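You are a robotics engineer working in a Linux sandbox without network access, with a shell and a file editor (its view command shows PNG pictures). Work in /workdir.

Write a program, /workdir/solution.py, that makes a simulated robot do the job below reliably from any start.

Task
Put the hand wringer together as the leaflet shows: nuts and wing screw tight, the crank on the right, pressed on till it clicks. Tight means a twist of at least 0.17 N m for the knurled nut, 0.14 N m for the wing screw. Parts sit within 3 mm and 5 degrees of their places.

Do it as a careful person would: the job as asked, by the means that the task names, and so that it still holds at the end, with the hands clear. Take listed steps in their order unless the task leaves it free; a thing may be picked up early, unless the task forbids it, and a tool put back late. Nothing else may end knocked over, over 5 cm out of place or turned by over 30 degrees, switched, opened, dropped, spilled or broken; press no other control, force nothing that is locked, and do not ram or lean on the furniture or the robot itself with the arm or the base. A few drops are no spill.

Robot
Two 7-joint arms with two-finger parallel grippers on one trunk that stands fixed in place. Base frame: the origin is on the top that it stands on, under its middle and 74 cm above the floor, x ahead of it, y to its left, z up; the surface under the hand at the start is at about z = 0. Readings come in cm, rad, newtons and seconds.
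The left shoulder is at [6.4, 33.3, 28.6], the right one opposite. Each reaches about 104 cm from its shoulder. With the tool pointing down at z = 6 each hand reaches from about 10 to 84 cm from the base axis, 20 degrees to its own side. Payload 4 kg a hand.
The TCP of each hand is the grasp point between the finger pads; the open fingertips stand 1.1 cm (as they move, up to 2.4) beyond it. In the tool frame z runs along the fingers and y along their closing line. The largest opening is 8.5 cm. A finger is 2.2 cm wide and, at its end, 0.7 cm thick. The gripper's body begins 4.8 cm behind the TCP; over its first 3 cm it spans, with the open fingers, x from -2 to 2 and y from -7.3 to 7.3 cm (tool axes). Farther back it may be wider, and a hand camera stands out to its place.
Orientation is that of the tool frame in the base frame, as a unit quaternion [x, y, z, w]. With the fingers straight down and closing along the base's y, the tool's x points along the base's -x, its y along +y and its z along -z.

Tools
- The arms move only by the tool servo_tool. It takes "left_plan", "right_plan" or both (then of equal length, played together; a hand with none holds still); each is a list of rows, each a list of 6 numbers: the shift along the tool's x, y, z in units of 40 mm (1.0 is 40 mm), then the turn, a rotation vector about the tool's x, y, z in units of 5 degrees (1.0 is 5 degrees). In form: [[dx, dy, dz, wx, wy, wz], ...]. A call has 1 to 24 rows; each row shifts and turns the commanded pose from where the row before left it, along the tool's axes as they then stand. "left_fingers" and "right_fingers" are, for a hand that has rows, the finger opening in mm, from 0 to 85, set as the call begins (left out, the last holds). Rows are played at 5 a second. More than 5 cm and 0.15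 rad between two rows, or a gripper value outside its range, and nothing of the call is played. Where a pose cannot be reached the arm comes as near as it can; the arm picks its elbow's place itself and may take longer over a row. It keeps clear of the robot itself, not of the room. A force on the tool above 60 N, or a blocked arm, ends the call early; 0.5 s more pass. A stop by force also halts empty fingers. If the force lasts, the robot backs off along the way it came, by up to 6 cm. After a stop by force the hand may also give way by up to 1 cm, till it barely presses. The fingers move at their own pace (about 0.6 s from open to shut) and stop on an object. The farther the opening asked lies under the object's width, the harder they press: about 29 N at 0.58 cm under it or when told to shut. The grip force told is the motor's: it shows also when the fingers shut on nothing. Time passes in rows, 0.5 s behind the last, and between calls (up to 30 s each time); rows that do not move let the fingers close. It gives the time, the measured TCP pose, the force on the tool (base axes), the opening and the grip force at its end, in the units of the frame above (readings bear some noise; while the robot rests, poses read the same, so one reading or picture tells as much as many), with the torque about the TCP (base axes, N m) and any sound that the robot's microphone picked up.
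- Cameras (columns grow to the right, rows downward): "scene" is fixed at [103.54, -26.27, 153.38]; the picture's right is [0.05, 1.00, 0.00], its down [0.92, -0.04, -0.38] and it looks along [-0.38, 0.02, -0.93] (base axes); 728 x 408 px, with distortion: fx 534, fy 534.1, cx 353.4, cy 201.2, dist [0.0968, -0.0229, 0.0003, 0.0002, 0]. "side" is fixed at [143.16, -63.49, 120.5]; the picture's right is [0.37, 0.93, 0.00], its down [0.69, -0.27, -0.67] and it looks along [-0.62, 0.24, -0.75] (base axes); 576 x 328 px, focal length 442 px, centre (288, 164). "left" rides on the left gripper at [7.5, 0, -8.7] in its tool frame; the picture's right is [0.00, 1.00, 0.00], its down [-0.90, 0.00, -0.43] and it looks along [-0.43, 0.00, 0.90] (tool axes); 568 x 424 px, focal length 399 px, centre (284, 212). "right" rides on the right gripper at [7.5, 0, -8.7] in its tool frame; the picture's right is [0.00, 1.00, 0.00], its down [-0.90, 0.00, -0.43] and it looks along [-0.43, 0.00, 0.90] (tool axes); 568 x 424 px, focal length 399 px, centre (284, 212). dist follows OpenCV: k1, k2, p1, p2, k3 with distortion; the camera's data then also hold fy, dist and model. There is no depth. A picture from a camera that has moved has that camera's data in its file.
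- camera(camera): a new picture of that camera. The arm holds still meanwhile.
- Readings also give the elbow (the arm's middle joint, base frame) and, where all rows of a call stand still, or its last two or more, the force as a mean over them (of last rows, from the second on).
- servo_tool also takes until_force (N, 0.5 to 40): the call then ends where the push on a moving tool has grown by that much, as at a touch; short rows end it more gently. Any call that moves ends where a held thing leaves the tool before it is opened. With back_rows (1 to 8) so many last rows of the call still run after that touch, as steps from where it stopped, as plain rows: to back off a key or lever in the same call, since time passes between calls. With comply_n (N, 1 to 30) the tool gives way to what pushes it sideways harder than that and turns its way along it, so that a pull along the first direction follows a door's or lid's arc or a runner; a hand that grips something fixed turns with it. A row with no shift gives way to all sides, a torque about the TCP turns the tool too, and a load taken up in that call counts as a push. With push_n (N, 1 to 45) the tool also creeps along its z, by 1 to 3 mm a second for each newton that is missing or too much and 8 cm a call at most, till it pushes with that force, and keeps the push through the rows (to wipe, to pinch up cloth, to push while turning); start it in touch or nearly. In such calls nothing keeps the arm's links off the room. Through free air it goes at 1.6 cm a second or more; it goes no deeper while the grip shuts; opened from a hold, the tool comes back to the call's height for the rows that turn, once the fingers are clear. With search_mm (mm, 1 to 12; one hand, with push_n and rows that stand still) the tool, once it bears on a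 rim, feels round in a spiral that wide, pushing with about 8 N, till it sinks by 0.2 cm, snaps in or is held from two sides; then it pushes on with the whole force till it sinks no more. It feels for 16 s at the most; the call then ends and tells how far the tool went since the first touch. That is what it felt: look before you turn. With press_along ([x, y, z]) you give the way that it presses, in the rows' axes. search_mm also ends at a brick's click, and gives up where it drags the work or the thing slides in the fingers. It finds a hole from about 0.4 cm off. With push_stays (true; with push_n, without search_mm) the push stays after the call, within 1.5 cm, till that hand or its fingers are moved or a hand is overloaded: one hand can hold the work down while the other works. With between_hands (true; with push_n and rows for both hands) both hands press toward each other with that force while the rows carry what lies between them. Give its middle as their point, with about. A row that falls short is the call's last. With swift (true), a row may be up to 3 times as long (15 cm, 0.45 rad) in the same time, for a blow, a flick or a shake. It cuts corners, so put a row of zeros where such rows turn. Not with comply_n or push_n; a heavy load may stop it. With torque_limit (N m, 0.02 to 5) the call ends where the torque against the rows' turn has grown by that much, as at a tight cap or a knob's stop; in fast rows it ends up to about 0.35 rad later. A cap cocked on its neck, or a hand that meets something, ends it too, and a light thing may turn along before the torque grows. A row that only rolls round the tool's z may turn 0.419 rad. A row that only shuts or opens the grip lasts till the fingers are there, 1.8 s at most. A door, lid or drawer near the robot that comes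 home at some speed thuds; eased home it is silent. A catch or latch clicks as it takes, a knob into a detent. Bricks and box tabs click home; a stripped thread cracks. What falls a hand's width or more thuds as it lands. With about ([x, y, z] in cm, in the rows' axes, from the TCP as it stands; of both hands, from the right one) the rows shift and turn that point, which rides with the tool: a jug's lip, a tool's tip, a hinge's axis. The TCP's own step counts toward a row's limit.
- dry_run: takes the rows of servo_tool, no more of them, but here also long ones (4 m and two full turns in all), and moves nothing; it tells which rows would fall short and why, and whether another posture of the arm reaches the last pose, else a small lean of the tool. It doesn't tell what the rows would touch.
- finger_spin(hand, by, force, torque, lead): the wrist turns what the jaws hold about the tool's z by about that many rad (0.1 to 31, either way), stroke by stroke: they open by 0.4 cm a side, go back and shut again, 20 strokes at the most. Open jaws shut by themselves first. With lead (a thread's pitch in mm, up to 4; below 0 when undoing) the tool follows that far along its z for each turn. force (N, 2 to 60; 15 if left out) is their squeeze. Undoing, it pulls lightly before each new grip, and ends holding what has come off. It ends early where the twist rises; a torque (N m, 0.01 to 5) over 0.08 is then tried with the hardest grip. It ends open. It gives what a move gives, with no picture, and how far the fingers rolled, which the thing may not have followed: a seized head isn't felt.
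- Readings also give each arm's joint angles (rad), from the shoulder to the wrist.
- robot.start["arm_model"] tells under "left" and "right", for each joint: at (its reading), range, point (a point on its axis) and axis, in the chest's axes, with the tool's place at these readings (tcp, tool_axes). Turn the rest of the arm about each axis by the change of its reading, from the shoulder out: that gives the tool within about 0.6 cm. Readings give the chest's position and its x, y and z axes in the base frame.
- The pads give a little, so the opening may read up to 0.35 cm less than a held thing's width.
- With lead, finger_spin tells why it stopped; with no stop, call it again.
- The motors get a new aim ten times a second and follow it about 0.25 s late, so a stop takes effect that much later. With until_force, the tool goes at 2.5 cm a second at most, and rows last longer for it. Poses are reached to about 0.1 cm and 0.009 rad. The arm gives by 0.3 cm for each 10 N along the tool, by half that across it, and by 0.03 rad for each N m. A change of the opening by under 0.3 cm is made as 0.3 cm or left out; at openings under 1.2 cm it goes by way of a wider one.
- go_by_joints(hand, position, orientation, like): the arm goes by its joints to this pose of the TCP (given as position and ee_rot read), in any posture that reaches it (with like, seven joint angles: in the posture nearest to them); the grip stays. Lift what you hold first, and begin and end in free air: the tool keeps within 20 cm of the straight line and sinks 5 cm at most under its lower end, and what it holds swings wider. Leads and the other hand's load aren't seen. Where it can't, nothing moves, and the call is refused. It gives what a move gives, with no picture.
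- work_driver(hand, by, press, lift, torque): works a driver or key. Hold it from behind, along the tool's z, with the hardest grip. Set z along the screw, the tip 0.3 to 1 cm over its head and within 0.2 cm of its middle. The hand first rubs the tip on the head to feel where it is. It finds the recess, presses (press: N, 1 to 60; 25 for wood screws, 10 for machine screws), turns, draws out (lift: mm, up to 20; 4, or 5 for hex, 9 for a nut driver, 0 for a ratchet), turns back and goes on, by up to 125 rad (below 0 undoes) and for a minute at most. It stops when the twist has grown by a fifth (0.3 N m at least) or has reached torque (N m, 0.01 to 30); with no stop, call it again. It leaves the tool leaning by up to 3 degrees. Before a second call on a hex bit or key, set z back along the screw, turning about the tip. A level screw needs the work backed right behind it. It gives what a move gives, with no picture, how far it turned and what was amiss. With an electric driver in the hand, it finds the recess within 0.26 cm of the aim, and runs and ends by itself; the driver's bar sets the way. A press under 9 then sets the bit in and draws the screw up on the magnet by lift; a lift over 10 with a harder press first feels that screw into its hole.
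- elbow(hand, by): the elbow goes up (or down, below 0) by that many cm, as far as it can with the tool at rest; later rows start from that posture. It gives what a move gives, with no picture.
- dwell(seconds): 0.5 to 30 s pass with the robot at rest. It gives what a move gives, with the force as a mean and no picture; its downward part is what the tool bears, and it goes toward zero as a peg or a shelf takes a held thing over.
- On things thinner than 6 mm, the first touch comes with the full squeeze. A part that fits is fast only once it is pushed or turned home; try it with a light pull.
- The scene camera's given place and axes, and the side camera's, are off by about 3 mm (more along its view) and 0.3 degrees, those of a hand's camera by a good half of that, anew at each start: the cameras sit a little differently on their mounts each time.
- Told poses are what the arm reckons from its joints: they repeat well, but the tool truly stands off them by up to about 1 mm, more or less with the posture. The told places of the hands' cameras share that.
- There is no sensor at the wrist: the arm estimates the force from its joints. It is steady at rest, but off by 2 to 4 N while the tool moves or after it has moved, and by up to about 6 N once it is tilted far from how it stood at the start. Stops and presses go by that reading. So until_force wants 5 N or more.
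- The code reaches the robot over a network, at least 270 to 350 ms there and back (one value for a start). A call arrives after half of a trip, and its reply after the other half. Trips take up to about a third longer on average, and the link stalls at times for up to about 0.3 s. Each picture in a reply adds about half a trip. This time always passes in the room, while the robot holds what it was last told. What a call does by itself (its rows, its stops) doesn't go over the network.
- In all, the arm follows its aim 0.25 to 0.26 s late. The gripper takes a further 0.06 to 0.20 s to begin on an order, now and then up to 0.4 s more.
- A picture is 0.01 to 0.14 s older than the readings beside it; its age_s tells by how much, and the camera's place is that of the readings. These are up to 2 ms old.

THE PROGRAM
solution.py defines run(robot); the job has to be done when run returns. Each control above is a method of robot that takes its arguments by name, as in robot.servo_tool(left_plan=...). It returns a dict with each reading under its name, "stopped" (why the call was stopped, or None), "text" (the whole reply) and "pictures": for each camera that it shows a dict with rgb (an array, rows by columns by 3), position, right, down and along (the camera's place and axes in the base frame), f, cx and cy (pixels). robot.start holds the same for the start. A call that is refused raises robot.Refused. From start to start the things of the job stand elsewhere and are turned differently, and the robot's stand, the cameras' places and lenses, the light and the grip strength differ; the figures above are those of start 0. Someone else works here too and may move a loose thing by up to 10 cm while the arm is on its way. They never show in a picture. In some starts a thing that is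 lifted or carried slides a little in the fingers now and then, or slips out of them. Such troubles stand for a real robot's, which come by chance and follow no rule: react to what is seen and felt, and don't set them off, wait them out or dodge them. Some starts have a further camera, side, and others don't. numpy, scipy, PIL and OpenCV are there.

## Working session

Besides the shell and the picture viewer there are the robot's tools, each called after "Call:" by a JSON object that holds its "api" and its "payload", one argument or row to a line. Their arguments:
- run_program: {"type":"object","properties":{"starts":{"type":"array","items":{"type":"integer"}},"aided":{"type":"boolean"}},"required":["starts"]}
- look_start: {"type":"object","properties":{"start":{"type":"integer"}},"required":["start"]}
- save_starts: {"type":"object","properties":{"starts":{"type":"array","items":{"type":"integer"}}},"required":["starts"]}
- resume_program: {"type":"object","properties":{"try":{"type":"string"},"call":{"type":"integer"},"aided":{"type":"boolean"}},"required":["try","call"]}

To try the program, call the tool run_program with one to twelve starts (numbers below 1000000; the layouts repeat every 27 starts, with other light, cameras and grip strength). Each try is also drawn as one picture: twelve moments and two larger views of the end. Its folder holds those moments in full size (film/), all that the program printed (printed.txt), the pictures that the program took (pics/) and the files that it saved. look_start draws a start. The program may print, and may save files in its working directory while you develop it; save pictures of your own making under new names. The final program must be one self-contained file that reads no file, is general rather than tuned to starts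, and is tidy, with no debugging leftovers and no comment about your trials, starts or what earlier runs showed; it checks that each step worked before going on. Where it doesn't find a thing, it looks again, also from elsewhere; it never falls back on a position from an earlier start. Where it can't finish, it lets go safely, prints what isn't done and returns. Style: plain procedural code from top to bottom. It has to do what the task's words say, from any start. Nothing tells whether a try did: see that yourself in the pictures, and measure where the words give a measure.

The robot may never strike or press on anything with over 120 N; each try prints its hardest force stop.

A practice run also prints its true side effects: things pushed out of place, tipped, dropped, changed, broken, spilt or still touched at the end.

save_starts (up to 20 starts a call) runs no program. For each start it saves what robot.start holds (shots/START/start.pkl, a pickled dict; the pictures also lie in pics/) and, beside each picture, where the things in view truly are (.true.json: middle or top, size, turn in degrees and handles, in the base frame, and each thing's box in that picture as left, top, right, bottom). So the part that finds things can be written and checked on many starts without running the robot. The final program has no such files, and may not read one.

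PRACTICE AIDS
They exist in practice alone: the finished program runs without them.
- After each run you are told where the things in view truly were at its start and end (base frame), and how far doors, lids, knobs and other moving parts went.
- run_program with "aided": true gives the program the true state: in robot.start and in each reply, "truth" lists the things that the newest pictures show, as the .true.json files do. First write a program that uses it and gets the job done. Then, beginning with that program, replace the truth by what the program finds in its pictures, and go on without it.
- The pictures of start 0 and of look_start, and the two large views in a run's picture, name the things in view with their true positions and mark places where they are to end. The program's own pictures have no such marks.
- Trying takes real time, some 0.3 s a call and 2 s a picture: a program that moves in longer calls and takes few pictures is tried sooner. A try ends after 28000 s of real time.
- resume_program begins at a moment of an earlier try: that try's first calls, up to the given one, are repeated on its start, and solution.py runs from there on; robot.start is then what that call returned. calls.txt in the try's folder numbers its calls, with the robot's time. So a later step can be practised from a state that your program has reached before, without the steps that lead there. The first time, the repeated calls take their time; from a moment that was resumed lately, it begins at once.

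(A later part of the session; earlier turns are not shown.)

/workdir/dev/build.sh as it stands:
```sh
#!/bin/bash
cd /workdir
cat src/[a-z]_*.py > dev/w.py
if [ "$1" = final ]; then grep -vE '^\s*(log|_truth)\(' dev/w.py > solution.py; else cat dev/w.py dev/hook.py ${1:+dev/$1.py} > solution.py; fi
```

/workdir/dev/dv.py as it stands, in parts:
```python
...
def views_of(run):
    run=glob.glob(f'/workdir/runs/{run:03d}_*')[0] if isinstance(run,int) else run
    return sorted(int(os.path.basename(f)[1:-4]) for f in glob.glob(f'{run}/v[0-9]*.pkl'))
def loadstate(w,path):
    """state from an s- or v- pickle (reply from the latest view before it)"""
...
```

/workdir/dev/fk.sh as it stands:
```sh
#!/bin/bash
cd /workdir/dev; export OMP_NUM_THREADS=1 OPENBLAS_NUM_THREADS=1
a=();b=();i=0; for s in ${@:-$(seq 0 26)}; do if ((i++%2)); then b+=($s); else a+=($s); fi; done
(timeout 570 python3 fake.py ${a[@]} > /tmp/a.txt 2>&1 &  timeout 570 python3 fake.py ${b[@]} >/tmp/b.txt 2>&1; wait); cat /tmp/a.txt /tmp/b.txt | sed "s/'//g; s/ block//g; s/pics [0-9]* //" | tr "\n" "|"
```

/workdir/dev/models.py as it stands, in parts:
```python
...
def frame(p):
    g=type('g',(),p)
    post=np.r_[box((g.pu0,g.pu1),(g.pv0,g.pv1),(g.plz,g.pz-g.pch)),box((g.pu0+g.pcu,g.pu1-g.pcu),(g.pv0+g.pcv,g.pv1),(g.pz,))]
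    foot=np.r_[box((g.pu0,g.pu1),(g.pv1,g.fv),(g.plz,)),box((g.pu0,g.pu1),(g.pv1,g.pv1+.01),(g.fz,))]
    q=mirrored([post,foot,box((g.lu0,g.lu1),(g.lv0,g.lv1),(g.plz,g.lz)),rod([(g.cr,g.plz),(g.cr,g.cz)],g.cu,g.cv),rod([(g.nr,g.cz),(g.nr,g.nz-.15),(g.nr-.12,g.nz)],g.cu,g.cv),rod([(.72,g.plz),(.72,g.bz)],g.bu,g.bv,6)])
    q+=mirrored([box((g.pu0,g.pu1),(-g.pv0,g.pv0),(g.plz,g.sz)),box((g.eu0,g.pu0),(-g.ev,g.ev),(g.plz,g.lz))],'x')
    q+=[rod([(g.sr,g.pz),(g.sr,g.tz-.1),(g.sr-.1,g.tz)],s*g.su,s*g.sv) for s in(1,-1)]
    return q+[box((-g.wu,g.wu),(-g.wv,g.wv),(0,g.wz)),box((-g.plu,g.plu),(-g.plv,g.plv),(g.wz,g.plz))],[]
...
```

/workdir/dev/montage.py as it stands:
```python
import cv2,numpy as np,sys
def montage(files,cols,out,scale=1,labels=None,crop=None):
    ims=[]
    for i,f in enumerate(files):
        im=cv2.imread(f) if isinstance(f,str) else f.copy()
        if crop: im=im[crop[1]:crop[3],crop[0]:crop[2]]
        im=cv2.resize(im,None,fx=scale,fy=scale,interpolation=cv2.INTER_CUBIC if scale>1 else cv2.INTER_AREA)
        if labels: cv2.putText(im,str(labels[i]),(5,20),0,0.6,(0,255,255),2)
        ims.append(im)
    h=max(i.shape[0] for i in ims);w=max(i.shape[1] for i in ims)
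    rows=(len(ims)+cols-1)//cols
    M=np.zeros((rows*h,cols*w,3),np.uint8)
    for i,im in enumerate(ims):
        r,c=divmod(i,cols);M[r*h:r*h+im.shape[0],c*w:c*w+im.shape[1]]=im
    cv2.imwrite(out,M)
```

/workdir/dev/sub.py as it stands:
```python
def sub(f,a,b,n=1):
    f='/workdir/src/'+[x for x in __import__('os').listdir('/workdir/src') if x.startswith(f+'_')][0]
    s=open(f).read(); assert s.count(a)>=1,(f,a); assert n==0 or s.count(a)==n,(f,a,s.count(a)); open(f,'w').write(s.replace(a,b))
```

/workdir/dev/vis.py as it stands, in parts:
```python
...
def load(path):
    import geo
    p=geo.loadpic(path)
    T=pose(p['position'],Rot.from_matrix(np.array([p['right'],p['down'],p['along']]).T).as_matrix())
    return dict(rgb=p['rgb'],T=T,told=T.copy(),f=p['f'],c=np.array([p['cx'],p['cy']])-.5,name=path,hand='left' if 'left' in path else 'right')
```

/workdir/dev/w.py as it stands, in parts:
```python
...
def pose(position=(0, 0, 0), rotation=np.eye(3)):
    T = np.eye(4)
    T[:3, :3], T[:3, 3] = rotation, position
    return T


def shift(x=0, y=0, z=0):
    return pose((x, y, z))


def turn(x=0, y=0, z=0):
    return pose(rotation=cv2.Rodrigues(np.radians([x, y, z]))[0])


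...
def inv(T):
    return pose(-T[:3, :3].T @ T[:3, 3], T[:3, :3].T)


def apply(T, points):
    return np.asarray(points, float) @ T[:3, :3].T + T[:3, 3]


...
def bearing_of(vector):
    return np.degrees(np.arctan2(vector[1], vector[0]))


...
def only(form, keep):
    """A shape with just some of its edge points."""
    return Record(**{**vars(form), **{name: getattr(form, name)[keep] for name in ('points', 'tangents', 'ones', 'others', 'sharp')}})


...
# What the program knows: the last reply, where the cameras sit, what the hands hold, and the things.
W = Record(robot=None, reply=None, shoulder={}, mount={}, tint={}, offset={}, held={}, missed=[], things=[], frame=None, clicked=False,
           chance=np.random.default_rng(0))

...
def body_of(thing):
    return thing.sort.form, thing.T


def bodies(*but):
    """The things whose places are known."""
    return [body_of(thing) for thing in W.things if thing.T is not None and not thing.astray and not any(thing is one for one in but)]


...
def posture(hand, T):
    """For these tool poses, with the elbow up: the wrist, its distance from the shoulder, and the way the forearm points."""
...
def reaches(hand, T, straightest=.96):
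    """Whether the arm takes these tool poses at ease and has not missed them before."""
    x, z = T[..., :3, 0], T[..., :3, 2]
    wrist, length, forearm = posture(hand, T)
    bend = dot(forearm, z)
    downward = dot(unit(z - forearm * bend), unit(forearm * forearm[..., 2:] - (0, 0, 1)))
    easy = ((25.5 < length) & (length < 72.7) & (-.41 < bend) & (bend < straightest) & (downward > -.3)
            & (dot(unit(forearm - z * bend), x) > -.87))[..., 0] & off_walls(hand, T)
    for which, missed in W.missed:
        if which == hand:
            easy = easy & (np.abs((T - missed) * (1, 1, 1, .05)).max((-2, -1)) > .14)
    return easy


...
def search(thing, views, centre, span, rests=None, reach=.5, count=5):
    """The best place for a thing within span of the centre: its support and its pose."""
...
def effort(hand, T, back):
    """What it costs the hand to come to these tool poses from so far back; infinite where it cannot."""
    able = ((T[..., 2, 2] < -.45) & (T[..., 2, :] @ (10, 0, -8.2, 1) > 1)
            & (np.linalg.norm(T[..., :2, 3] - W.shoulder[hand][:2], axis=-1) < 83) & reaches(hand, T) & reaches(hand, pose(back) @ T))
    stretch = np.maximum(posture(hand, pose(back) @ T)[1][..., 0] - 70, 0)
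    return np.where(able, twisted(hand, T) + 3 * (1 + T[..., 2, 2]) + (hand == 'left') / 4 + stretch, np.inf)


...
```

```bash
cd /workdir; cd dev; python3 - <<'E'
from sub import sub
sub('a', """    return Record(**{**vars(form), **{name: getattr(form, name)[keep] for name in ('points', 'tangents', 'ones', 'others', 'sharp')}})""",
"""    kept = {name: getattr(form, name)[keep] for name in ('points', 'tangents', 'ones', 'others', 'sharp')}
    return Record(**{**vars(form), **kept})""")
sub('d', """held={}, missed=[], things=[], frame=None, clicked=False,
           chance""", """held={}, missed=[], things=[], frame=None,
           clicked=False, chance""")
sub('d', """    return [body_of(thing) for thing in W.things if thing.T is not None and not thing.astray and not any(thing is one for one in but)]""",
"""    return [body_of(thing) for thing in W.things
            if thing.T is not None and not thing.astray and not any(thing is one for one in but)]""")
sub('d', """    wrist, length, forearm = posture(hand, T)
    bend""", """    _, length, forearm = posture(hand, T)
    bend""")
sub('f', """    able = ((T[..., 2, 2] < -.45) & (T[..., 2, :] @ (10, 0, -8.2, 1) > 1)
            & (np.linalg.norm(T[..., :2, 3] - W.shoulder[hand][:2], axis=-1) < 83) & reaches(hand, T) & reaches(hand, pose(back) @ T))""",
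"""    able = ((T[..., 2, 2] < -.45) & (T[..., 2, :] @ (10, 0, -8.2, 1) > 1) & reaches(hand, T) & reaches(hand, pose(back) @ T)
            & (np.linalg.norm(T[..., :2, 3] - W.shoulder[hand][:2], axis=-1) < 83))""")
E
cd ..; cat > dev/t_end.py <<'E'
from dv import *; import w,re,collections; from w import *
res=collections.defaultdict(list)
for run in sorted(glob.glob(f'/workdir/runs/{sys.argv[1]}_start*')):
    if '===== end 18' not in open(run+'/log.txt').read(): print('incomplete',run); continue
    for l in open(run+'/log.txt'):
        m=re.search(r'END (.*) \[(.*)\] (\S+) (\S+)',l)
        if m: res[m[1]].append(([float(x) for x in m[2].split()],float(m[3]),float(m[4]),run.split('start')[1]))
for k,v in res.items():
    p=np.array([x[0] for x in v]); a=np.abs(p) if k in('bearing block','pressure block','coil spring','knurled nut','feed board') else p
    print(f'{k:16s}',len(v),'min',a.min(0),'max',a.max(0),'tilt',sorted({x[1] for x in v})[-3:],'yaw',sorted({x[2] for x in v})[:6] if len(set(x[2] for x in v))<7 else '')
E
cd dev; python3 t_end.py 034
```

```text
incomplete /workdir/runs/034_start53
drip pan         11 min [-0.07 -0.15  6.26] max [0.18 0.12 6.31] tilt [0.0] yaw [135.0, 136.0]
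bearing block    21 min [12.82  0.01 10.65] max [13.15  0.19 10.72] tilt [0.0] yaw [-45.0, 135.0]
long roller      11 min [ 0.83 -0.11  9.66] max [1.11 0.11 9.71] tilt [90.0] yaw [-135.0]
short roller     11 min [-0.16 -0.18 13.26] max [ 0.19  0.11 13.31] tilt [90.0] yaw [-135.0]
pressure block   21 min [12.82  0.01 15.15] max [13.2   0.17 15.31] tilt [0.0, 1.0, 2.0] yaw [-45.0, 135.0]
coil spring      12 min [12.82  0.04 16.55] max [13.08  0.26 16.61] tilt [1.0, 2.0, 179.0] yaw 
pressure bar     11 min [-0.14 -0.06 18.46] max [ 0.2   0.12 18.51] tilt [0.0, 1.0, 2.0] yaw [135.0]
thrust pad       9 min [-0.07 -0.13 19.16] max [ 0.2   0.17 19.2 ] tilt [0.0, 1.0, 2.0] yaw 
top bar          11 min [-0.21 -0.13 21.46] max [ 0.14  0.07 21.51] tilt [0.0] yaw [135.0]
feed board       22 min [ 0.    6.06 10.75] max [ 0.22  6.31 10.83] tilt [0.0] yaw [135.0]
knurled nut      22 min [12.87  2.17 22.44] max [13.15  2.37 22.52] tilt [0.0] yaw 
wing screw       6 min [-0.08 -0.07 22.38] max [ 0.13  0.06 22.41] tilt [0.0] yaw [161.0, 164.0, 165.0, 166.0]
crank handle     4 min [18.6  -0.22  6.25] max [18.79  0.09  6.32] tilt [90.0] yaw [-135.0]
leaflet          1 min [-32.13  23.17  13.27] max [-32.13  23.17  13.27] tilt [0.0] yaw [136.0]
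```

```bash
cd /workdir; cat > dev/t_end.py <<'E'
from dv import *; import w,re,collections; from w import *
NOM={'drip pan':(0,0,6.27),'bearing block':(13,0,10.69),'long roller':(.99,0,9.7),'short roller':(0,0,13.3),'pressure block':(13,0,15.25),'coil spring':(13,0,16.6),
 'pressure bar':(0,0,18.5),'thrust pad':(0,0,19.2),'top bar':(0,0,21.47),'feed board':(0,6.21,10.79),'knurled nut':(13,2.25,22.47),'wing screw':(0,0,22.4),'crank handle':(18.75,0,6.3)}
worst=collections.defaultdict(list)
for run in sorted(glob.glob(f'/workdir/runs/{sys.argv[1]}_start*')):
    if '===== end 18' not in open(run+'/log.txt').read(): print('incomplete',run); continue
    rows=[(m[1],np.array([float(x) for x in m[2].split()])) for l in open(run+'/log.txt') for m in [re.search(r'END (.*) \[(.*)\] (\S+) (\S+)',l)] if m]
    nuts=[p for n,p in rows if n=='knurled nut']
    if len(nuts)<2: continue
    nuts.sort(key=lambda p:p[0]); T=shift(*np.mean(nuts,0)[:2])@turn(z=bearing_of(nuts[1]-nuts[0])-bearing_of((13,2.25)))
    for n,p in rows:
        if n in NOM:
            p=apply(inv(T),p); q=np.array(NOM[n],float)
            if n not in('long roller','crank handle'): q[:2]*=np.where(p[:2]<0,-1,1)
            worst[n].append((np.linalg.norm(p-q),p-q,run.split('start')[1]))
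for n,v in worst.items():
    v.sort(key=lambda x:-x[0]); print(f'{n:15s}',len(v),*[f'{a:.2f} {b} {c};' for a,b,c in v[:3]])
E
cd dev; python3 t_end.py 034
```

```text
incomplete /workdir/runs/034_start53
drip pan        11 0.14 [-0.02  0.14  0.02] 52; 0.12 [ 0.    0.11 -0.01] 49; 0.11 [0.06 0.09 0.03] 51;
bearing block   21 0.10 [ 0.06 -0.08 -0.02] 49; 0.09 [0.04 0.08 0.01] 1055; 0.09 [ 0.07 -0.05 -0.01] 55;
long roller     11 0.17 [-0.17 -0.01 -0.03] 48; 0.17 [-0.16 -0.   -0.02] 1055; 0.15 [ 0.14 -0.02 -0.04] 49;
short roller    11 0.23 [ 0.21 -0.09 -0.04] 49; 0.12 [-0.09 -0.07 -0.03] 48; 0.12 [-0.09  0.07 -0.02] 1055;
pressure block  21 0.13 [ 0.06  0.09 -0.07] 55; 0.12 [ 0.08  0.07 -0.06] 51; 0.12 [0.06 0.09 0.06] 51;
coil spring     12 0.28 [-0.    0.27 -0.05] 48; 0.23 [0.06 0.23 0.01] 51; 0.19 [-0.13  0.14  0.  ] 38;
pressure bar    11 0.11 [0.08 0.08 0.  ] 51; 0.10 [ 0.07  0.07 -0.02] 55; 0.10 [ 0.07  0.06 -0.04] 49;
thrust pad      9 0.11 [0.08 0.08 0.  ] 51; 0.11 [-0.07 -0.08 -0.02] 1055; 0.11 [-0.08 -0.07 -0.01] 52;
top bar         11 0.10 [-0.07 -0.07  0.02] 1045; 0.10 [ 0.07 -0.07  0.03] 38; 0.10 [-0.07 -0.07  0.01] 54;
feed board      22 0.11 [0.07 0.08 0.01] 47; 0.10 [-0.09  0.05  0.  ] 52; 0.09 [ 0.07 -0.05  0.02] 51;
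knurled nut     22 0.05 [0.02 0.   0.05] 47; 0.04 [0.01 0.   0.04] 38; 0.04 [-0.01 -0.    0.04] 51;
wing screw      6 0.10 [-0.07 -0.07 -0.02] 54; 0.02 [-0.   -0.01 -0.02] 1055; 0.02 [ 0.    0.   -0.02] 55;
crank handle    4 0.19 [-0.1  -0.15 -0.05] 1055; 0.08 [-0.   -0.08 -0.01] 55; 0.08 [-0.08 -0.01 -0.02] 54;
```

```bash
cd /workdir; cat > dev/t_tmp.py <<'E'
from dv import *; import w,re,collections; from w import *
for run in sorted(glob.glob(f'/workdir/runs/034_start*')):
    txt=open(run+'/log.txt').read()
    if '===== end 18' not in txt: continue
    loadstate(w,run+'/s18.pkl')
    rows=[(m[1],np.array([float(x) for x in m[2].split()])) for l in txt.split('\n') for m in [re.search(r'END (.*) \[(.*)\] (\S+) (\S+)',l)] if m]
    nuts=sorted([p for n,p in rows if n=='knurled nut'],key=lambda p:p[0]); F=inv(W.frame.T@shift(*np.mean(nuts,0)[:2])@turn(z=bearing_of(nuts[1]-nuts[0])-bearing_of((13,2.25))))
    marks={int(a):int(b) for a,b in re.findall(r'===== (\d+) .*call (\d+)',txt)}
    seq={-1:[],1:[]}
    for n in views_of(run):
        if n<marks[7]: continue
        d=pickle.load(open(f'{run}/v{n:03d}.pkl','rb')); step=max(s for s in marks if marks[s]<n)
        for t in d['reply'].get('truth',[]):
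            if t['name']=='coil spring' and 16<t['centre'][2]<16.9:
                p=apply(F,t['centre']); e=int(np.sign(p[0])); s=(round(p[0]-13*e,2),round(p[1],2))
                if not seq[e] or seq[e][-1][1]!=s: seq[e].append((step,s))
    print(run[-7:],*[' '.join(f'{a}:{b[0]:.2f},{b[1]:.2f}' for a,b in (seq[e][:3]+seq[e][3:][-1:])) +' | ' for e in (-1,1)])
E
cd dev; python3 t_tmp.py
```

```text
art1045 7:-0.01,-0.12 17:-0.08,-0.05 17:0.06,-0.05 |  8:0.01,-0.01 17:-0.06,0.06 17:-0.13,-0.01 17:0.01,-0.01 | 
art1055 7:-0.16,0.01 |  8:0.07,-0.08 10:0.14,-0.01 17:0.00,-0.01 17:0.07,-0.08 | 
start38 7:-0.01,0.01 9:-0.08,0.08 17:0.06,0.08 |  8:-0.13,0.14 | 
start47 7:-0.01,0.02 9:-0.01,0.16 9:-0.08,0.09 9:-0.08,0.23 |  8:0.01,0.01 9:0.01,-0.14 17:-0.06,-0.07 | 
start48 7:-0.02,0.15 |  8:-0.07,0.20 17:-0.00,0.27 | 
start49 7:0.06,0.07 9:0.06,-0.07 17:0.13,0.00 |  8:-0.06,0.05 9:0.22,-0.09 17:0.15,-0.02 17:0.15,-0.02 | 
start50 7:0.13,0.15 17:0.05,0.08 |  8:-0.07,-0.22 17:-0.14,-0.15 17:0.01,-0.15 | 
start51 7:0.06,0.23 17:-0.01,0.16 17:0.06,0.23 |  8:0.08,0.21 | 
start52 7:-0.02,0.01 17:-0.09,-0.07 17:-0.16,0.01 17:-0.02,0.01 |  8:-0.07,-0.08 9:0.00,-0.01 17:-0.14,-0.01 17:0.00,-0.01 | 
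start54 7:-0.01,-0.13 9:-0.01,0.01 17:-0.15,0.01 |  8:0.15,-0.01 17:0.01,-0.01 | 
start55 7:0.06,0.09 17:0.13,0.16 17:0.06,0.09 |  8:0.01,0.13 9:0.02,0.13 17:0.09,0.06 17:-0.06,0.06 | 
```

```bash
cd /workdir; cat dev/cfg.json; dev/build.sh x_a; (timeout 500 dev/fk.sh 3 17 2>&1 | tail -5 | cut -c1-200)
```

```text
{}
3 ok sim 1063 cpu 51 [r:pressure]|17 ok sim 1054 cpu 45 [r:pressure]|
```

Call:
{"api": "run_program", "payload": {
  "starts": [56,57,58,59,60,61,62,63,64,65,66,67],
  "aided": true
}}

```text
start 56: the program ran to its end; ended at 2676 s after 1103 calls; force stops 0; side effects: none; picture: runs/036_start56/film.png
truly, at the start (base frame, cm): drip pan middle [30.6, 6.8, 0.8], turned 136.0 degrees; bearing block middle [19.5, -36.6, 2.8], turned 109.0 degrees; bearing block middle [16.1, -19.8, 2.8], turned 135.0 degrees; long roller middle [67.3, -40.2, 2.2], turned -135.0 degrees; short roller middle [42.6, -15.4, 2.2], turned -135.0 degrees; pressure block middle [27.0, -16.7, 1.5], turned 132.0 degrees; pressure block middle [19.8, -15.4, 1.5], turned 144.0 degrees; coil spring middle [11.3, -8.4, 1.1], turned 103.0 degrees; coil spring middle [15.5, -5.0, 1.1], turned 172.0 degrees; pressure bar middle [55.1, -11.1, 0.8], turned 135.0 degrees; thrust pad middle [27.9, -9.5, 0.5], turned 114.0 degrees; top bar middle [78.8, -38.7, 1.0], turned 134.0 degrees; feed board middle [68.9, -52.4, 0.6], turned 136.0 degrees; feed board middle [54.2, -54.3, 0.6], turned 147.0 degrees; knurled nut middle [7.5, -13.6, 0.8], turned 159.0 degrees; knurled nut middle [18.2, 5.7, 0.8], turned 157.0 degrees
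truly, at the end (base frame, cm): drip pan middle [39.7, -31.0, 6.3], turned 135.0 degrees; bearing block middle [48.8, -40.2, 10.7], turned 135.0 degrees; bearing block middle [30.4, -21.9, 10.7], turned 135.0 degrees; long roller middle [38.9, -30.5, 9.7], turned -135.0 degrees; short roller middle [39.7, -31.1, 13.3], turned -135.0 degrees; pressure block middle [30.3, -21.9, 15.2], turned -45.0 degrees; pressure block middle [48.7, -40.3, 15.3], turned 135.0 degrees; coil spring middle [30.3, -22.0, 16.6], turned 23.0 degrees; coil spring middle [48.6, -40.5, 16.6], turned 157.0 degrees; pressure bar middle [39.5, -31.1, 18.5], turned 135.0 degrees; thrust pad middle [39.5, -31.1, 19.2], turned 86.0 degrees; top bar middle [39.7, -31.1, 21.5], turned 135.0 degrees; feed board middle [35.2, -35.4, 10.8], turned 135.0 degrees; feed board middle [44.0, -26.7, 10.8], turned 135.0 degrees; knurled nut middle [50.4, -38.7, 22.5], turned 79.0 degrees; knurled nut middle [28.8, -23.5, 22.5], turned 109.0 degrees
solution.py:1553: UserWarning: Gimbal lock detected. Setting third angle to zero since it is not possible to uniquely determine all angles.
  log('  put down', _loc(target), short)

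start 57: the program ran to its end; ended at 2054 s after 743 calls; force stops 0; side effects: none; picture: runs/036_start57/film.png
truly, at the start (base frame, cm): drip pan middle [31.1, 11.4, 0.8], turned 137.0 degrees; bearing block middle [23.5, -33.9, 2.8], turned 153.0 degrees; bearing block middle [13.9, -24.3, 2.8], turned 137.0 degrees; long roller middle [67.3, -40.2, 2.2], turned -135.0 degrees; short roller middle [42.6, -15.4, 2.2], turned -135.0 degrees; pressure block middle [25.8, -19.2, 1.5], turned 104.0 degrees; pressure block middle [19.3, -29.6, 1.5], turned 116.0 degrees; coil spring middle [20.0, -9.8, 1.1], turned 139.0 degrees; coil spring middle [15.0, 4.6, 1.1], turned 163.0 degrees; pressure bar middle [51.9, -11.8, 0.8], turned 124.0 degrees; thrust pad middle [19.8, -17.9, 0.5], turned 127.0 degrees; top bar middle [76.7, -35.6, 1.0], turned 137.0 degrees; feed board middle [66.6, -51.1, 0.6], turned 137.0 degrees; feed board middle [60.6, -59.0, 0.6], turned 140.0 degrees; knurled nut middle [7.8, -15.9, 0.8], turned 115.0 degrees; knurled nut middle [23.3, 8.9, 0.8], turned 165.0 degrees
truly, at the end (base frame, cm): drip pan middle [39.6, -31.1, 6.3], turned 135.0 degrees; bearing block middle [30.3, -21.9, 10.7], turned 135.0 degrees; bearing block middle [48.8, -40.3, 10.7], turned 135.0 degrees; long roller middle [38.9, -30.5, 9.7], turned -135.0 degrees; short roller middle [39.6, -31.1, 13.3], turned -135.0 degrees; pressure block middle [48.7, -40.3, 15.2], turned -45.0 degrees; pressure block middle [30.3, -21.9, 15.2], turned -45.0 degrees; coil spring middle [30.4, -21.9, 16.6], turned 86.0 degrees; coil spring middle [48.7, -40.3, 16.6], turned 141.0 degrees; pressure bar middle [39.6, -31.1, 18.5], turned 135.0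 degrees; thrust pad middle [39.6, -31.2, 19.2], turned 94.0 degrees; top bar middle [39.6, -31.1, 21.5], turned 135.0 degrees; feed board middle [43.9, -26.7, 10.8], turned 135.0 degrees; feed board middle [35.3, -35.5, 10.8], turned 135.0 degrees; knurled nut middle [50.4, -38.7, 22.5], turned 38.0 degrees; knurled nut middle [28.8, -23.5, 22.5], turned 122.0 degrees

start 58: the program ran to its end; ended at 2128 s after 775 calls; force stops 0; side effects: none; picture: runs/036_start58/film.png
truly, at the start (base frame, cm): drip pan middle [36.5, 5.5, 0.8], turned 138.0 degrees; bearing block middle [20.7, -24.8, 2.8], turned 124.0 degrees; bearing block middle [13.1, -27.1, 2.8], turned 122.0 degrees; long roller middle [67.3, -40.2, 2.2], turned -135.0 degrees; short roller middle [42.6, -15.4, 2.2], turned -135.0 degrees; pressure block middle [23.9, -17.7, 1.5], turned 116.0 degrees; pressure block middle [15.7, -12.3, 1.5], turned 129.0 degrees; coil spring middle [19.0, -20.3, 1.1], turned 166.0 degrees; coil spring middle [12.0, -16.6, 1.1], turned 149.0 degrees; pressure bar middle [55.6, -17.8, 0.8], turned 141.0 degrees; thrust pad middle [31.9, -11.6, 0.5], turned 115.0 degrees; top bar middle [78.8, -40.1, 1.0], turned 133.0 degrees; feed board middle [65.2, -47.7, 0.6], turned 134.0 degrees; feed board middle [44.3, -57.6, 0.6], turned 139.0 degrees; knurled nut middle [5.2, -24.4, 0.8], turned 150.0 degrees; knurled nut middle [20.2, 6.2, 0.8], turned 105.0 degrees
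truly, at the end (base frame, cm): drip pan middle [39.6, -31.1, 6.3], turned 135.0 degrees; bearing block middle [48.7, -40.3, 10.7], turned 135.0 degrees; bearing block middle [30.4, -21.9, 10.7], turned 135.0 degrees; long roller middle [38.9, -30.5, 9.7], turned -135.0 degrees; short roller middle [39.7, -31.1, 13.3], turned -135.0 degrees; pressure block middle [30.4, -21.9, 15.2], turned 135.0 degrees; pressure block middle [48.8, -40.3, 15.2], turned 135.0 degrees; pressure bar middle [39.5, -31.1, 18.5], turned 135.0 degrees; thrust pad middle [39.5, -31.1, 19.2], turned 130.0 degrees; top bar middle [39.6, -31.0, 21.5], turned 135.0 degrees; feed board middle [44.0, -26.7, 10.8], turned 135.0 degrees; feed board middle [35.2, -35.5, 10.8], turned 135.0 degrees; knurled nut middle [50.4, -38.7, 22.5], turned -146.0 degrees; knurled nut middle [28.8, -23.5, 22.5], turned 60.0 degrees; wing screw middle [39.6, -31.0, 22.4], turned 165.0 degrees; crank handle middle [26.4, -17.9, 6.3], turned -135.0 degrees

start 59: the program ran to its end; ended at 2174 s after 804 calls; force stops 0; side effects: none; picture: runs/036_start59/film.png
truly, at the start (base frame, cm): drip pan middle [33.8, 7.2, 0.8], turned 135.0 degrees; bearing block middle [23.9, -31.9, 2.8], turned 166.0 degrees; bearing block middle [18.1, -29.5, 2.8], turned 119.0 degrees; long roller middle [67.3, -40.2, 2.2], turned -135.0 degrees; short roller middle [42.6, -15.4, 2.2], turned -135.0 degrees; pressure block middle [18.4, -18.9, 1.5], turned 159.0 degrees; pressure block middle [22.3, -13.8, 1.5], turned 148.0 degrees; coil spring middle [8.9, -11.3, 1.1], turned 135.0 degrees; coil spring middle [18.6, 3.7, 1.1], turned 148.0 degrees; pressure bar middle [56.6, -16.2, 0.8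], turned 135.0 degrees; thrust pad middle [27.7, -9.6, 0.5], turned 146.0 degrees; top bar middle [78.7, -38.2, 1.0], turned 140.0 degrees; feed board middle [68.7, -53.8, 0.6], turned 140.0 degrees; feed board middle [58.8, -61.4, 0.6], turned 123.0 degrees; knurled nut middle [12.6, -24.1, 0.8], turned 103.0 degrees; knurled nut middle [11.1, 3.2, 0.8], turned 129.0 degrees
truly, at the end (base frame, cm): drip pan middle [39.6, -31.1, 6.3], turned 135.0 degrees; bearing block middle [48.7, -40.3, 10.7], turned 135.0 degrees; bearing block middle [30.4, -21.9, 10.7], turned 135.0 degrees; long roller middle [38.9, -30.4, 9.7], turned -135.0 degrees; short roller middle [39.5, -31.1, 13.2], turned -135.0 degrees; pressure block middle [48.8, -40.3, 15.2], turned 135.0 degrees; pressure block middle [30.4, -21.9, 15.2], turned 135.0 degrees; coil spring middle [48.8, -40.4, 16.6], turned 142.0 degrees; pressure bar middle [39.6, -31.1, 18.5], turned 135.0 degrees; thrust pad middle [39.6, -31.0, 19.2], turned 120.0 degrees; top bar middle [39.5, -31.1, 21.5], turned 135.0 degrees; feed board middle [43.9, -26.7, 10.8], turned 135.0 degrees; feed board middle [35.2, -35.5, 10.8], turned 135.0 degrees; knurled nut middle [50.4, -38.7, 22.5], turned 78.0 degrees; knurled nut middle [28.8, -23.5, 22.5], turned 49.0 degrees; wing screw middle [39.5, -31.1, 22.4], turned 167.0 degrees

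start 60: the program ran to its end; ended at 2371 s after 940 calls; force stops 0; side effects: none; picture: runs/036_start60/film.png
truly, at the start (base frame, cm): drip pan middle [29.2, 7.7, 0.8], turned 135.0 degrees; bearing block middle [18.3, -36.9, 2.8], turned 115.0 degrees; bearing block middle [16.6, -21.9, 2.8], turned 151.0 degrees; long roller middle [67.3, -40.2, 2.2], turned -135.0 degrees; short roller middle [42.6, -15.4, 2.2], turned -135.0 degrees; pressure block middle [24.3, -20.1, 1.5], turned 146.0 degrees; pressure block middle [19.0, -12.8, 1.5], turned 139.0 degrees; coil spring middle [13.8, -11.6, 1.1], turned 132.0 degrees; coil spring middle [11.6, -8.7, 1.1], turned 165.0 degrees; pressure bar middle [53.1, -12.8, 0.8], turned 133.0 degrees; thrust pad middle [28.1, -16.8, 0.5], turned 129.0 degrees; top bar middle [74.3, -36.9, 1.0], turned 135.0 degrees; feed board middle [66.7, -52.2, 0.6], turned 126.0 degrees; feed board middle [59.0, -58.4, 0.6], turned 136.0 degrees; knurled nut middle [5.2, -23.2, 0.8], turned 168.0 degrees; knurled nut middle [19.5, 1.0, 0.8], turned 148.0 degrees
truly, at the end (base frame, cm): drip pan middle [39.6, -31.1, 6.3], turned 136.0 degrees; bearing block middle [30.4, -21.9, 10.7], turned 135.0 degrees; bearing block middle [48.8, -40.3, 10.7], turned 135.0 degrees; long roller middle [39.0, -30.4, 9.7], turned -135.0 degrees; short roller middle [39.6, -31.2, 13.2], turned -135.0 degrees; pressure block middle [30.4, -21.9, 15.2], turned -45.0 degrees; pressure block middle [48.8, -40.3, 15.2], turned 135.0 degrees; coil spring middle [48.7, -40.2, 16.6], turned 76.0 degrees; coil spring middle [30.6, -21.9, 16.6], turned 91.0 degrees; pressure bar middle [39.6, -31.1, 18.5], turned 135.0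 degrees; thrust pad middle [39.6, -31.1, 19.2], turned 20.0 degrees; top bar middle [39.6, -31.1, 21.5], turned 135.0 degrees; feed board middle [43.9, -26.7, 10.8], turned 135.0 degrees; feed board middle [35.2, -35.5, 10.8], turned 135.0 degrees; knurled nut middle [50.4, -38.7, 22.5], turned -120.0 degrees; knurled nut middle [28.8, -23.5, 22.5], turned 92.0 degrees

start 61: the program ran to its end; ended at 2789 s after 1147 calls; force stops 0; side effects: none; picture: runs/036_start61/film.png
truly, at the start (base frame, cm): drip pan middle [32.6, 7.9, 0.8], turned 141.0 degrees; bearing block middle [24.9, -33.1, 2.8], turned 114.0 degrees; bearing block middle [14.2, -27.6, 2.8], turned 126.0 degrees; long roller middle [67.3, -40.2, 2.2], turned -135.0 degrees; short roller middle [42.6, -15.4, 2.2], turned -135.0 degrees; pressure block middle [24.6, -18.8, 1.5], turned 124.0 degrees; pressure block middle [18.1, -13.2, 1.5], turned 142.0 degrees; coil spring middle [7.1, -13.5, 1.1], turned 109.0 degrees; coil spring middle [8.9, -0.4, 1.1], turned 108.0 degrees; pressure bar middle [51.8, -11.7, 0.8], turned 135.0 degrees; thrust pad middle [28.1, -15.2, 0.5], turned 143.0 degrees; top bar middle [74.7, -36.9, 1.0], turned 137.0 degrees; feed board middle [67.6, -53.4, 0.6], turned 136.0 degrees; feed board middle [54.0, -62.2, 0.6], turned 149.0 degrees; knurled nut middle [1.6, -19.2, 0.8], turned 155.0 degrees; knurled nut middle [21.9, 8.0, 0.8], turned 134.0 degrees
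truly, at the end (base frame, cm): drip pan middle [39.6, -31.1, 6.3], turned 135.0 degrees; bearing block middle [48.8, -40.3, 10.7], turned 135.0 degrees; bearing block middle [30.4, -21.9, 10.7], turned 135.0 degrees; long roller middle [38.9, -30.4, 9.7], turned -135.0 degrees; short roller middle [39.5, -31.1, 13.3], turned -135.0 degrees; pressure block middle [30.4, -21.9, 15.2], turned 135.0 degrees; pressure block middle [48.8, -40.3, 15.2], turned 135.0 degrees; coil spring middle [48.8, -40.2, 16.6], turned 89.0 degrees; coil spring middle [30.4, -21.8, 16.6], turned 168.0 degrees; pressure bar middle [39.5, -31.0, 18.5], turned -45.0 degrees; thrust pad middle [39.6, -31.1, 19.2], turned 68.0 degrees; top bar middle [39.6, -31.1, 21.5], turned 135.0 degrees; feed board middle [43.9, -26.7, 10.8], turned 135.0 degrees; feed board middle [35.2, -35.4, 10.8], turned 135.0 degrees; knurled nut middle [28.8, -23.5, 22.5], turned 134.0 degrees; knurled nut middle [50.4, -38.7, 22.5], turned 70.0 degrees

start 62: the program ran to its end; ended at 2275 s after 842 calls; force stops 0; side effects: none; picture: runs/036_start62/film.png
truly, at the start (base frame, cm): drip pan middle [31.3, 7.4, 0.8], turned 133.0 degrees; bearing block middle [14.0, -25.6, 2.8], turned 136.0 degrees; bearing block middle [13.3, -16.0, 2.8], turned 175.0 degrees; long roller middle [67.3, -40.2, 2.2], turned -135.0 degrees; short roller middle [42.6, -15.4, 2.2], turned -135.0 degrees; pressure block middle [19.7, -21.3, 1.5], turned 111.0 degrees; pressure block middle [18.1, -11.0, 1.5], turned 107.0 degrees; coil spring middle [23.3, -13.3, 1.1], turned 113.0 degrees; coil spring middle [1.1, -8.0, 1.1], turned 118.0 degrees; pressure bar middle [51.9, -11.0, 0.8],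 turned 141.0 degrees; thrust pad middle [25.8, -9.1, 0.5], turned 137.0 degrees; top bar middle [79.4, -40.1, 1.0], turned 127.0 degrees; feed board middle [61.2, -46.6, 0.6], turned 137.0 degrees; feed board middle [53.4, -62.1, 0.6], turned 125.0 degrees; knurled nut middle [9.2, -21.4, 0.8], turned 112.0 degrees; wing screw middle [5.7, -7.1, 2.9], turned 135.0 degrees
truly, at the end (base frame, cm): drip pan middle [39.6, -31.1, 6.3], turned 135.0 degrees; bearing block middle [48.7, -40.3, 10.7], turned 135.0 degrees; bearing block middle [30.4, -21.9, 10.7], turned 135.0 degrees; long roller middle [38.9, -30.4, 9.7], turned -135.0 degrees; short roller middle [39.5, -31.1, 13.3], turned -135.0 degrees; pressure block middle [30.4, -21.9, 15.2], turned 135.0 degrees; pressure block middle [48.8, -40.3, 15.2], turned 135.0 degrees; pressure bar middle [39.6, -31.1, 18.5], turned 135.0 degrees; thrust pad middle [39.7, -31.1, 19.2], turned 106.0 degrees; top bar middle [39.6, -31.2, 21.5], turned 135.0 degrees; feed board middle [43.9, -26.7, 10.8], turned 135.0 degrees; feed board middle [35.3, -35.5, 10.8], turned 135.0 degrees; knurled nut middle [50.4, -38.7, 22.5], turned 38.0 degrees; knurled nut middle [28.8, -23.5, 22.5], turned 55.0 degrees; wing screw middle [39.6, -31.2, 22.4], turned 177.0 degrees; crank handle middle [26.3, -17.8, 6.3], turned -135.0 degrees
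solution.py:1553: UserWarning: Gimbal lock detected. Setting third angle to zero since it is not possible to uniquely determine all angles.
  log('  put down', _loc(target), short)

start 63: the program ran to its end; ended at 2605 s after 1055 calls; force stops 0; side effects: none; picture: runs/036_start63/film.png
truly, at the start (base frame, cm): drip pan middle [30.0, 8.1, 0.8], turned 129.0 degrees; bearing block middle [22.2, -31.4, 2.8], turned 132.0 degrees; bearing block middle [10.0, -21.3, 2.8], turned 142.0 degrees; long roller middle [67.3, -40.2, 2.2], turned -135.0 degrees; short roller middle [42.6, -15.4, 2.2], turned -135.0 degrees; pressure block middle [17.8, -19.1, 1.5], turned 134.0 degrees; pressure block middle [18.5, -10.8, 1.5], turned 130.0 degrees; coil spring middle [12.8, -14.0, 1.1], turned 141.0 degrees; coil spring middle [10.0, -4.6, 1.1], turned 109.0 degrees; pressure bar middle [52.8, -11.0, 0.8], turned 142.0 degrees; thrust pad middle [25.7, -12.5, 0.5], turned 140.0 degrees; top bar middle [75.5, -34.0, 1.0], turned 133.0 degrees; feed board middle [67.8, -53.5, 0.6], turned 140.0 degrees; feed board middle [56.4, -56.7, 0.6], turned 136.0 degrees; knurled nut middle [4.7, -24.9, 0.8], turned 113.0 degrees; knurled nut middle [18.8, 6.5, 0.8], turned 160.0 degrees
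truly, at the end (base frame, cm): drip pan middle [39.7, -31.1, 6.3], turned 135.0 degrees; bearing block middle [48.7, -40.3, 10.7], turned 135.0 degrees; bearing block middle [30.4, -21.9, 10.7], turned 135.0 degrees; long roller middle [38.9, -30.4, 9.7], turned -135.0 degrees; short roller middle [39.5, -31.1, 13.3], turned -135.0 degrees; pressure block middle [48.8, -40.3, 15.2], turned 135.0 degrees; pressure block middle [30.4, -21.9, 15.2], turned 135.0 degrees; pressure bar middle [39.6, -31.1, 18.5], turned 135.0 degrees; thrust pad middle [39.7, -31.1, 19.2], turned 121.0 degrees; top bar middle [39.6, -31.2, 21.5], turned 135.0 degrees; feed board middle [35.3, -35.5, 10.8], turned 135.0 degrees; feed board middle [44.0, -26.7, 10.8], turned 135.0 degrees; knurled nut middle [50.4, -38.7, 22.5], turned 168.0 degrees; knurled nut middle [28.8, -23.5, 22.5], turned 107.0 degrees; wing screw middle [39.6, -31.2, 22.4], turned 165.0 degrees; crank handle middle [26.4, -17.9, 6.3], turned -135.0 degrees
solution.py:1553: UserWarning: Gimbal lock detected. Setting third angle to zero since it is not possible to uniquely determine all angles.
  log('  put down', _loc(target), short)

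start 64: the program ran to its end; ended at 1249 s after 639 calls; force stops 0; side effects: none; picture: runs/036_start64/film.png
truly, at the start (base frame, cm): drip pan middle [30.8, 9.0, 0.8], turned 143.0 degrees; bearing block middle [18.2, -23.4, 2.8], turned 155.0 degrees; bearing block middle [9.1, -20.7, 2.8], turned 144.0 degrees; long roller middle [67.3, -40.2, 2.2], turned -135.0 degrees; short roller middle [42.6, -15.4, 2.2], turned -135.0 degrees; pressure block middle [25.3, -31.3, 1.5], turned 121.0 degrees; pressure block middle [22.7, -15.1, 1.5], turned 121.0 degrees; coil spring middle [18.8, -11.9, 1.1], turned 124.0 degrees; coil spring middle [12.6, 2.8, 1.1], turned 102.0 degrees; pressure bar middle [52.8, -13.5, 0.8], turned 127.0 degrees; thrust pad middle [26.8, -17.9, 0.5], turned 137.0 degrees; top bar middle [76.7, -34.2, 1.0], turned 136.0 degrees; feed board middle [62.4, -49.0, 0.6], turned 139.0 degrees; feed board middle [57.2, -56.2, 0.6], turned 132.0 degrees; knurled nut middle [7.8, -14.1, 0.8], turned 122.0 degrees; knurled nut middle [18.3, 8.7, 0.8], turned 116.0 degrees
truly, at the end (base frame, cm): drip pan middle [46.7, -14.8, 2.6], turned 135.0 degrees; bearing block middle [18.2, -23.4, 2.8], turned 155.0 degrees; bearing block middle [9.1, -20.7, 2.8], turned 144.0 degrees; long roller middle [67.3, -40.2, 2.2], turned -135.0 degrees; short roller middle [42.6, -15.4, 2.2], turned -135.0 degrees; pressure block middle [25.3, -31.3, 1.5], turned 121.0 degrees; pressure block middle [22.7, -15.1, 1.5], turned 121.0 degrees; coil spring middle [18.8, -11.9, 1.1], turned 124.0 degrees; coil spring middle [12.6, 2.8, 1.1], turned 102.0 degrees; pressure bar middle [52.9, -13.4, 0.8], turned 128.0 degrees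; thrust pad middle [26.8, -17.9, 0.5], turned 137.0 degrees; top bar middle [76.7, -34.2, 1.0], turned 136.0 degrees; feed board middle [62.4, -49.0, 0.6], turned 139.0 degrees; feed board middle [57.2, -56.2, 0.6], turned 132.0 degrees; knurled nut middle [7.8, -14.1, 0.8], turned 122.0 degrees; knurled nut middle [18.3, 8.7, 0.8], turned 116.0 degrees
0 Stuck('the drip pan is nowhere to be seen')

start 65: the program ran to its end; ended at 2120 s after 767 calls; force stops 0; side effects: none; picture: runs/036_start65/film.png
truly, at the start (base frame, cm): drip pan middle [30.7, 10.2, 0.8], turned 135.0 degrees; bearing block middle [12.3, -27.3, 2.8], turned 137.0 degrees; bearing block middle [17.8, -28.9, 2.8], turned 120.0 degrees; long roller middle [67.3, -40.2, 2.2], turned -135.0 degrees; short roller middle [42.6, -15.4, 2.2], turned -135.0 degrees; pressure block middle [22.0, -17.5, 1.5], turned 152.0 degrees; pressure block middle [14.7, -20.9, 1.5], turned 154.0 degrees; coil spring middle [13.2, -9.0, 1.1], turned 109.0 degrees; coil spring middle [9.3, -13.4, 1.1], turned 98.0 degrees; pressure bar middle [54.2, -11.7, 0.8], turned 141.0 degrees; thrust pad middle [29.9, -10.7, 0.5], turned 120.0 degrees; top bar middle [78.2, -37.2, 1.0], turned 131.0 degrees; feed board middle [66.8, -50.7, 0.6], turned 131.0 degrees; feed board middle [54.3, -54.8, 0.6], turned 156.0 degrees; knurled nut middle [5.6, -20.7, 0.8], turned 106.0 degrees; knurled nut middle [18.5, 3.8, 0.8], turned 110.0 degrees
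truly, at the end (base frame, cm): drip pan middle [39.6, -31.1, 6.3], turned 135.0 degrees; bearing block middle [48.8, -40.3, 10.7], turned 135.0 degrees; bearing block middle [30.4, -21.9, 10.7], turned -45.0 degrees; long roller middle [38.9, -30.4, 9.7], turned -135.0 degrees; short roller middle [39.5, -31.1, 13.3], turned -135.0 degrees; pressure block middle [48.8, -40.3, 15.2], turned 135.0 degrees; pressure block middle [30.4, -21.9, 15.2], turned -45.0 degrees; pressure bar middle [39.6, -31.0, 18.5], turned 135.0 degrees; thrust pad middle [39.6, -31.0, 19.2], turned 107.0 degrees; top bar middle [39.7, -31.1, 21.5], turned 135.0 degrees; feed board middle [35.2, -35.5, 10.8], turned 135.0 degrees; feed board middle [43.9, -26.7, 10.8], turned 135.0 degrees; knurled nut middle [50.4, -38.7, 22.5], turned 15.0 degrees; knurled nut middle [28.8, -23.5, 22.5], turned 61.0 degrees; wing screw middle [39.7, -31.1, 22.4], turned 157.0 degrees; crank handle middle [26.4, -17.8, 6.3], turned -135.0 degrees

start 66: the program ran to its end; ended at 2310 s after 878 calls; force stops 0; side effects: none; picture: runs/036_start66/film.png
truly, at the start (base frame, cm): drip pan middle [34.8, 4.7, 0.8], turned 144.0 degrees; bearing block middle [20.3, -35.6, 2.8], turned 126.0 degrees; bearing block middle [12.1, -25.8, 2.8], turned 149.0 degrees; long roller middle [67.3, -40.2, 2.2], turned -135.0 degrees; short roller middle [42.6, -15.4, 2.2], turned -135.0 degrees; pressure block middle [20.1, -18.4, 1.5], turned 148.0 degrees; pressure block middle [19.3, -25.3, 1.5], turned 135.0 degrees; coil spring middle [12.7, -18.1, 1.1], turned 107.0 degrees; coil spring middle [15.0, -7.7, 1.1], turned 120.0 degrees; pressure bar middle [54.1, -15.9, 0.8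], turned 127.0 degrees; thrust pad middle [29.3, -10.7, 0.5], turned 126.0 degrees; top bar middle [77.6, -39.6, 1.0], turned 137.0 degrees; feed board middle [65.2, -49.7, 0.6], turned 127.0 degrees; feed board middle [59.6, -57.4, 0.6], turned 131.0 degrees; knurled nut middle [9.7, -13.2, 0.8], turned 102.0 degrees; knurled nut middle [19.5, 10.2, 0.8], turned 164.0 degrees
truly, at the end (base frame, cm): drip pan middle [39.7, -31.1, 6.3], turned 135.0 degrees; bearing block middle [30.4, -21.9, 10.7], turned 135.0 degrees; bearing block middle [48.8, -40.3, 10.7], turned 135.0 degrees; long roller middle [38.9, -30.4, 9.7], turned -135.0 degrees; short roller middle [39.6, -31.1, 13.3], turned -135.0 degrees; pressure block middle [48.8, -40.3, 15.2], turned 135.0 degrees; pressure block middle [30.4, -21.9, 15.2], turned 135.0 degrees; pressure bar middle [39.6, -31.1, 18.5], turned 135.0 degrees; thrust pad middle [39.6, -31.1, 19.2], turned 111.0 degrees; top bar middle [39.6, -31.2, 21.5], turned 135.0 degrees; feed board middle [35.2, -35.4, 10.8], turned 135.0 degrees; feed board middle [44.0, -26.7, 10.8], turned 135.0 degrees; knurled nut middle [50.4, -38.7, 22.5], turned 28.0 degrees; knurled nut middle [28.8, -23.5, 22.5], turned 118.0 degrees; wing screw middle [39.6, -31.2, 22.4], turned 172.0 degrees; crank handle middle [26.4, -17.9, 6.3], turned -135.0 degrees

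start 67: the program ran to its end; ended at 2150 s after 819 calls; force stops 0; side effects: none; picture: runs/036_start67/film.png
truly, at the start (base frame, cm): drip pan middle [30.0, 10.5, 0.8], turned 141.0 degrees; bearing block middle [21.6, -29.7, 2.8], turned 137.0 degrees; bearing block middle [12.6, -21.7, 2.8], turned 120.0 degrees; long roller middle [67.3, -40.2, 2.2], turned -135.0 degrees; short roller middle [42.6, -15.4, 2.2], turned -135.0 degrees; pressure block middle [21.8, -20.3, 1.5], turned 114.0 degrees; pressure block middle [12.9, -13.5, 1.5], turned 114.0 degrees; coil spring middle [7.1, -16.7, 1.1], turned 108.0 degrees; coil spring middle [16.1, 3.2, 1.1], turned 119.0 degrees; pressure bar middle [53.2, -9.9, 0.8], turned 132.0 degrees; thrust pad middle [30.8, -14.7, 0.5], turned 142.0 degrees; top bar middle [79.4, -40.6, 1.0], turned 134.0 degrees; feed board middle [63.2, -46.8, 0.6], turned 140.0 degrees; feed board middle [58.3, -55.6, 0.6], turned 132.0 degrees; knurled nut middle [8.3, -25.1, 0.8], turned 166.0 degrees; knurled nut middle [18.5, 9.1, 0.8], turned 170.0 degrees
truly, at the end (base frame, cm): drip pan middle [39.6, -31.2, 6.3], turned 135.0 degrees; bearing block middle [30.4, -21.9, 10.7], turned 135.0 degrees; bearing block middle [48.8, -40.3, 10.7], turned 135.0 degrees; long roller middle [38.9, -30.5, 9.7], turned -135.0 degrees; short roller middle [39.7, -31.1, 13.3], turned -135.0 degrees; pressure block middle [30.4, -21.9, 15.2], turned 135.0 degrees; pressure block middle [48.8, -40.3, 15.3], turned 135.0 degrees; coil spring middle [30.3, -22.0, 16.6], turned 63.0 degrees; coil spring middle [48.7, -40.4, 16.6], turned 84.0 degrees; pressure bar middle [39.5, -31.1, 18.5], turned 135.0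 degrees; thrust pad middle [39.5, -31.2, 19.2], turned 22.0 degrees; top bar middle [39.6, -31.1, 21.5], turned 135.0 degrees; feed board middle [43.9, -26.7, 10.8], turned 135.0 degrees; feed board middle [35.3, -35.5, 10.8], turned 135.0 degrees; knurled nut middle [50.4, -38.7, 22.5], turned -143.0 degrees; knurled nut middle [28.8, -23.5, 22.5], turned 113.0 degrees
```

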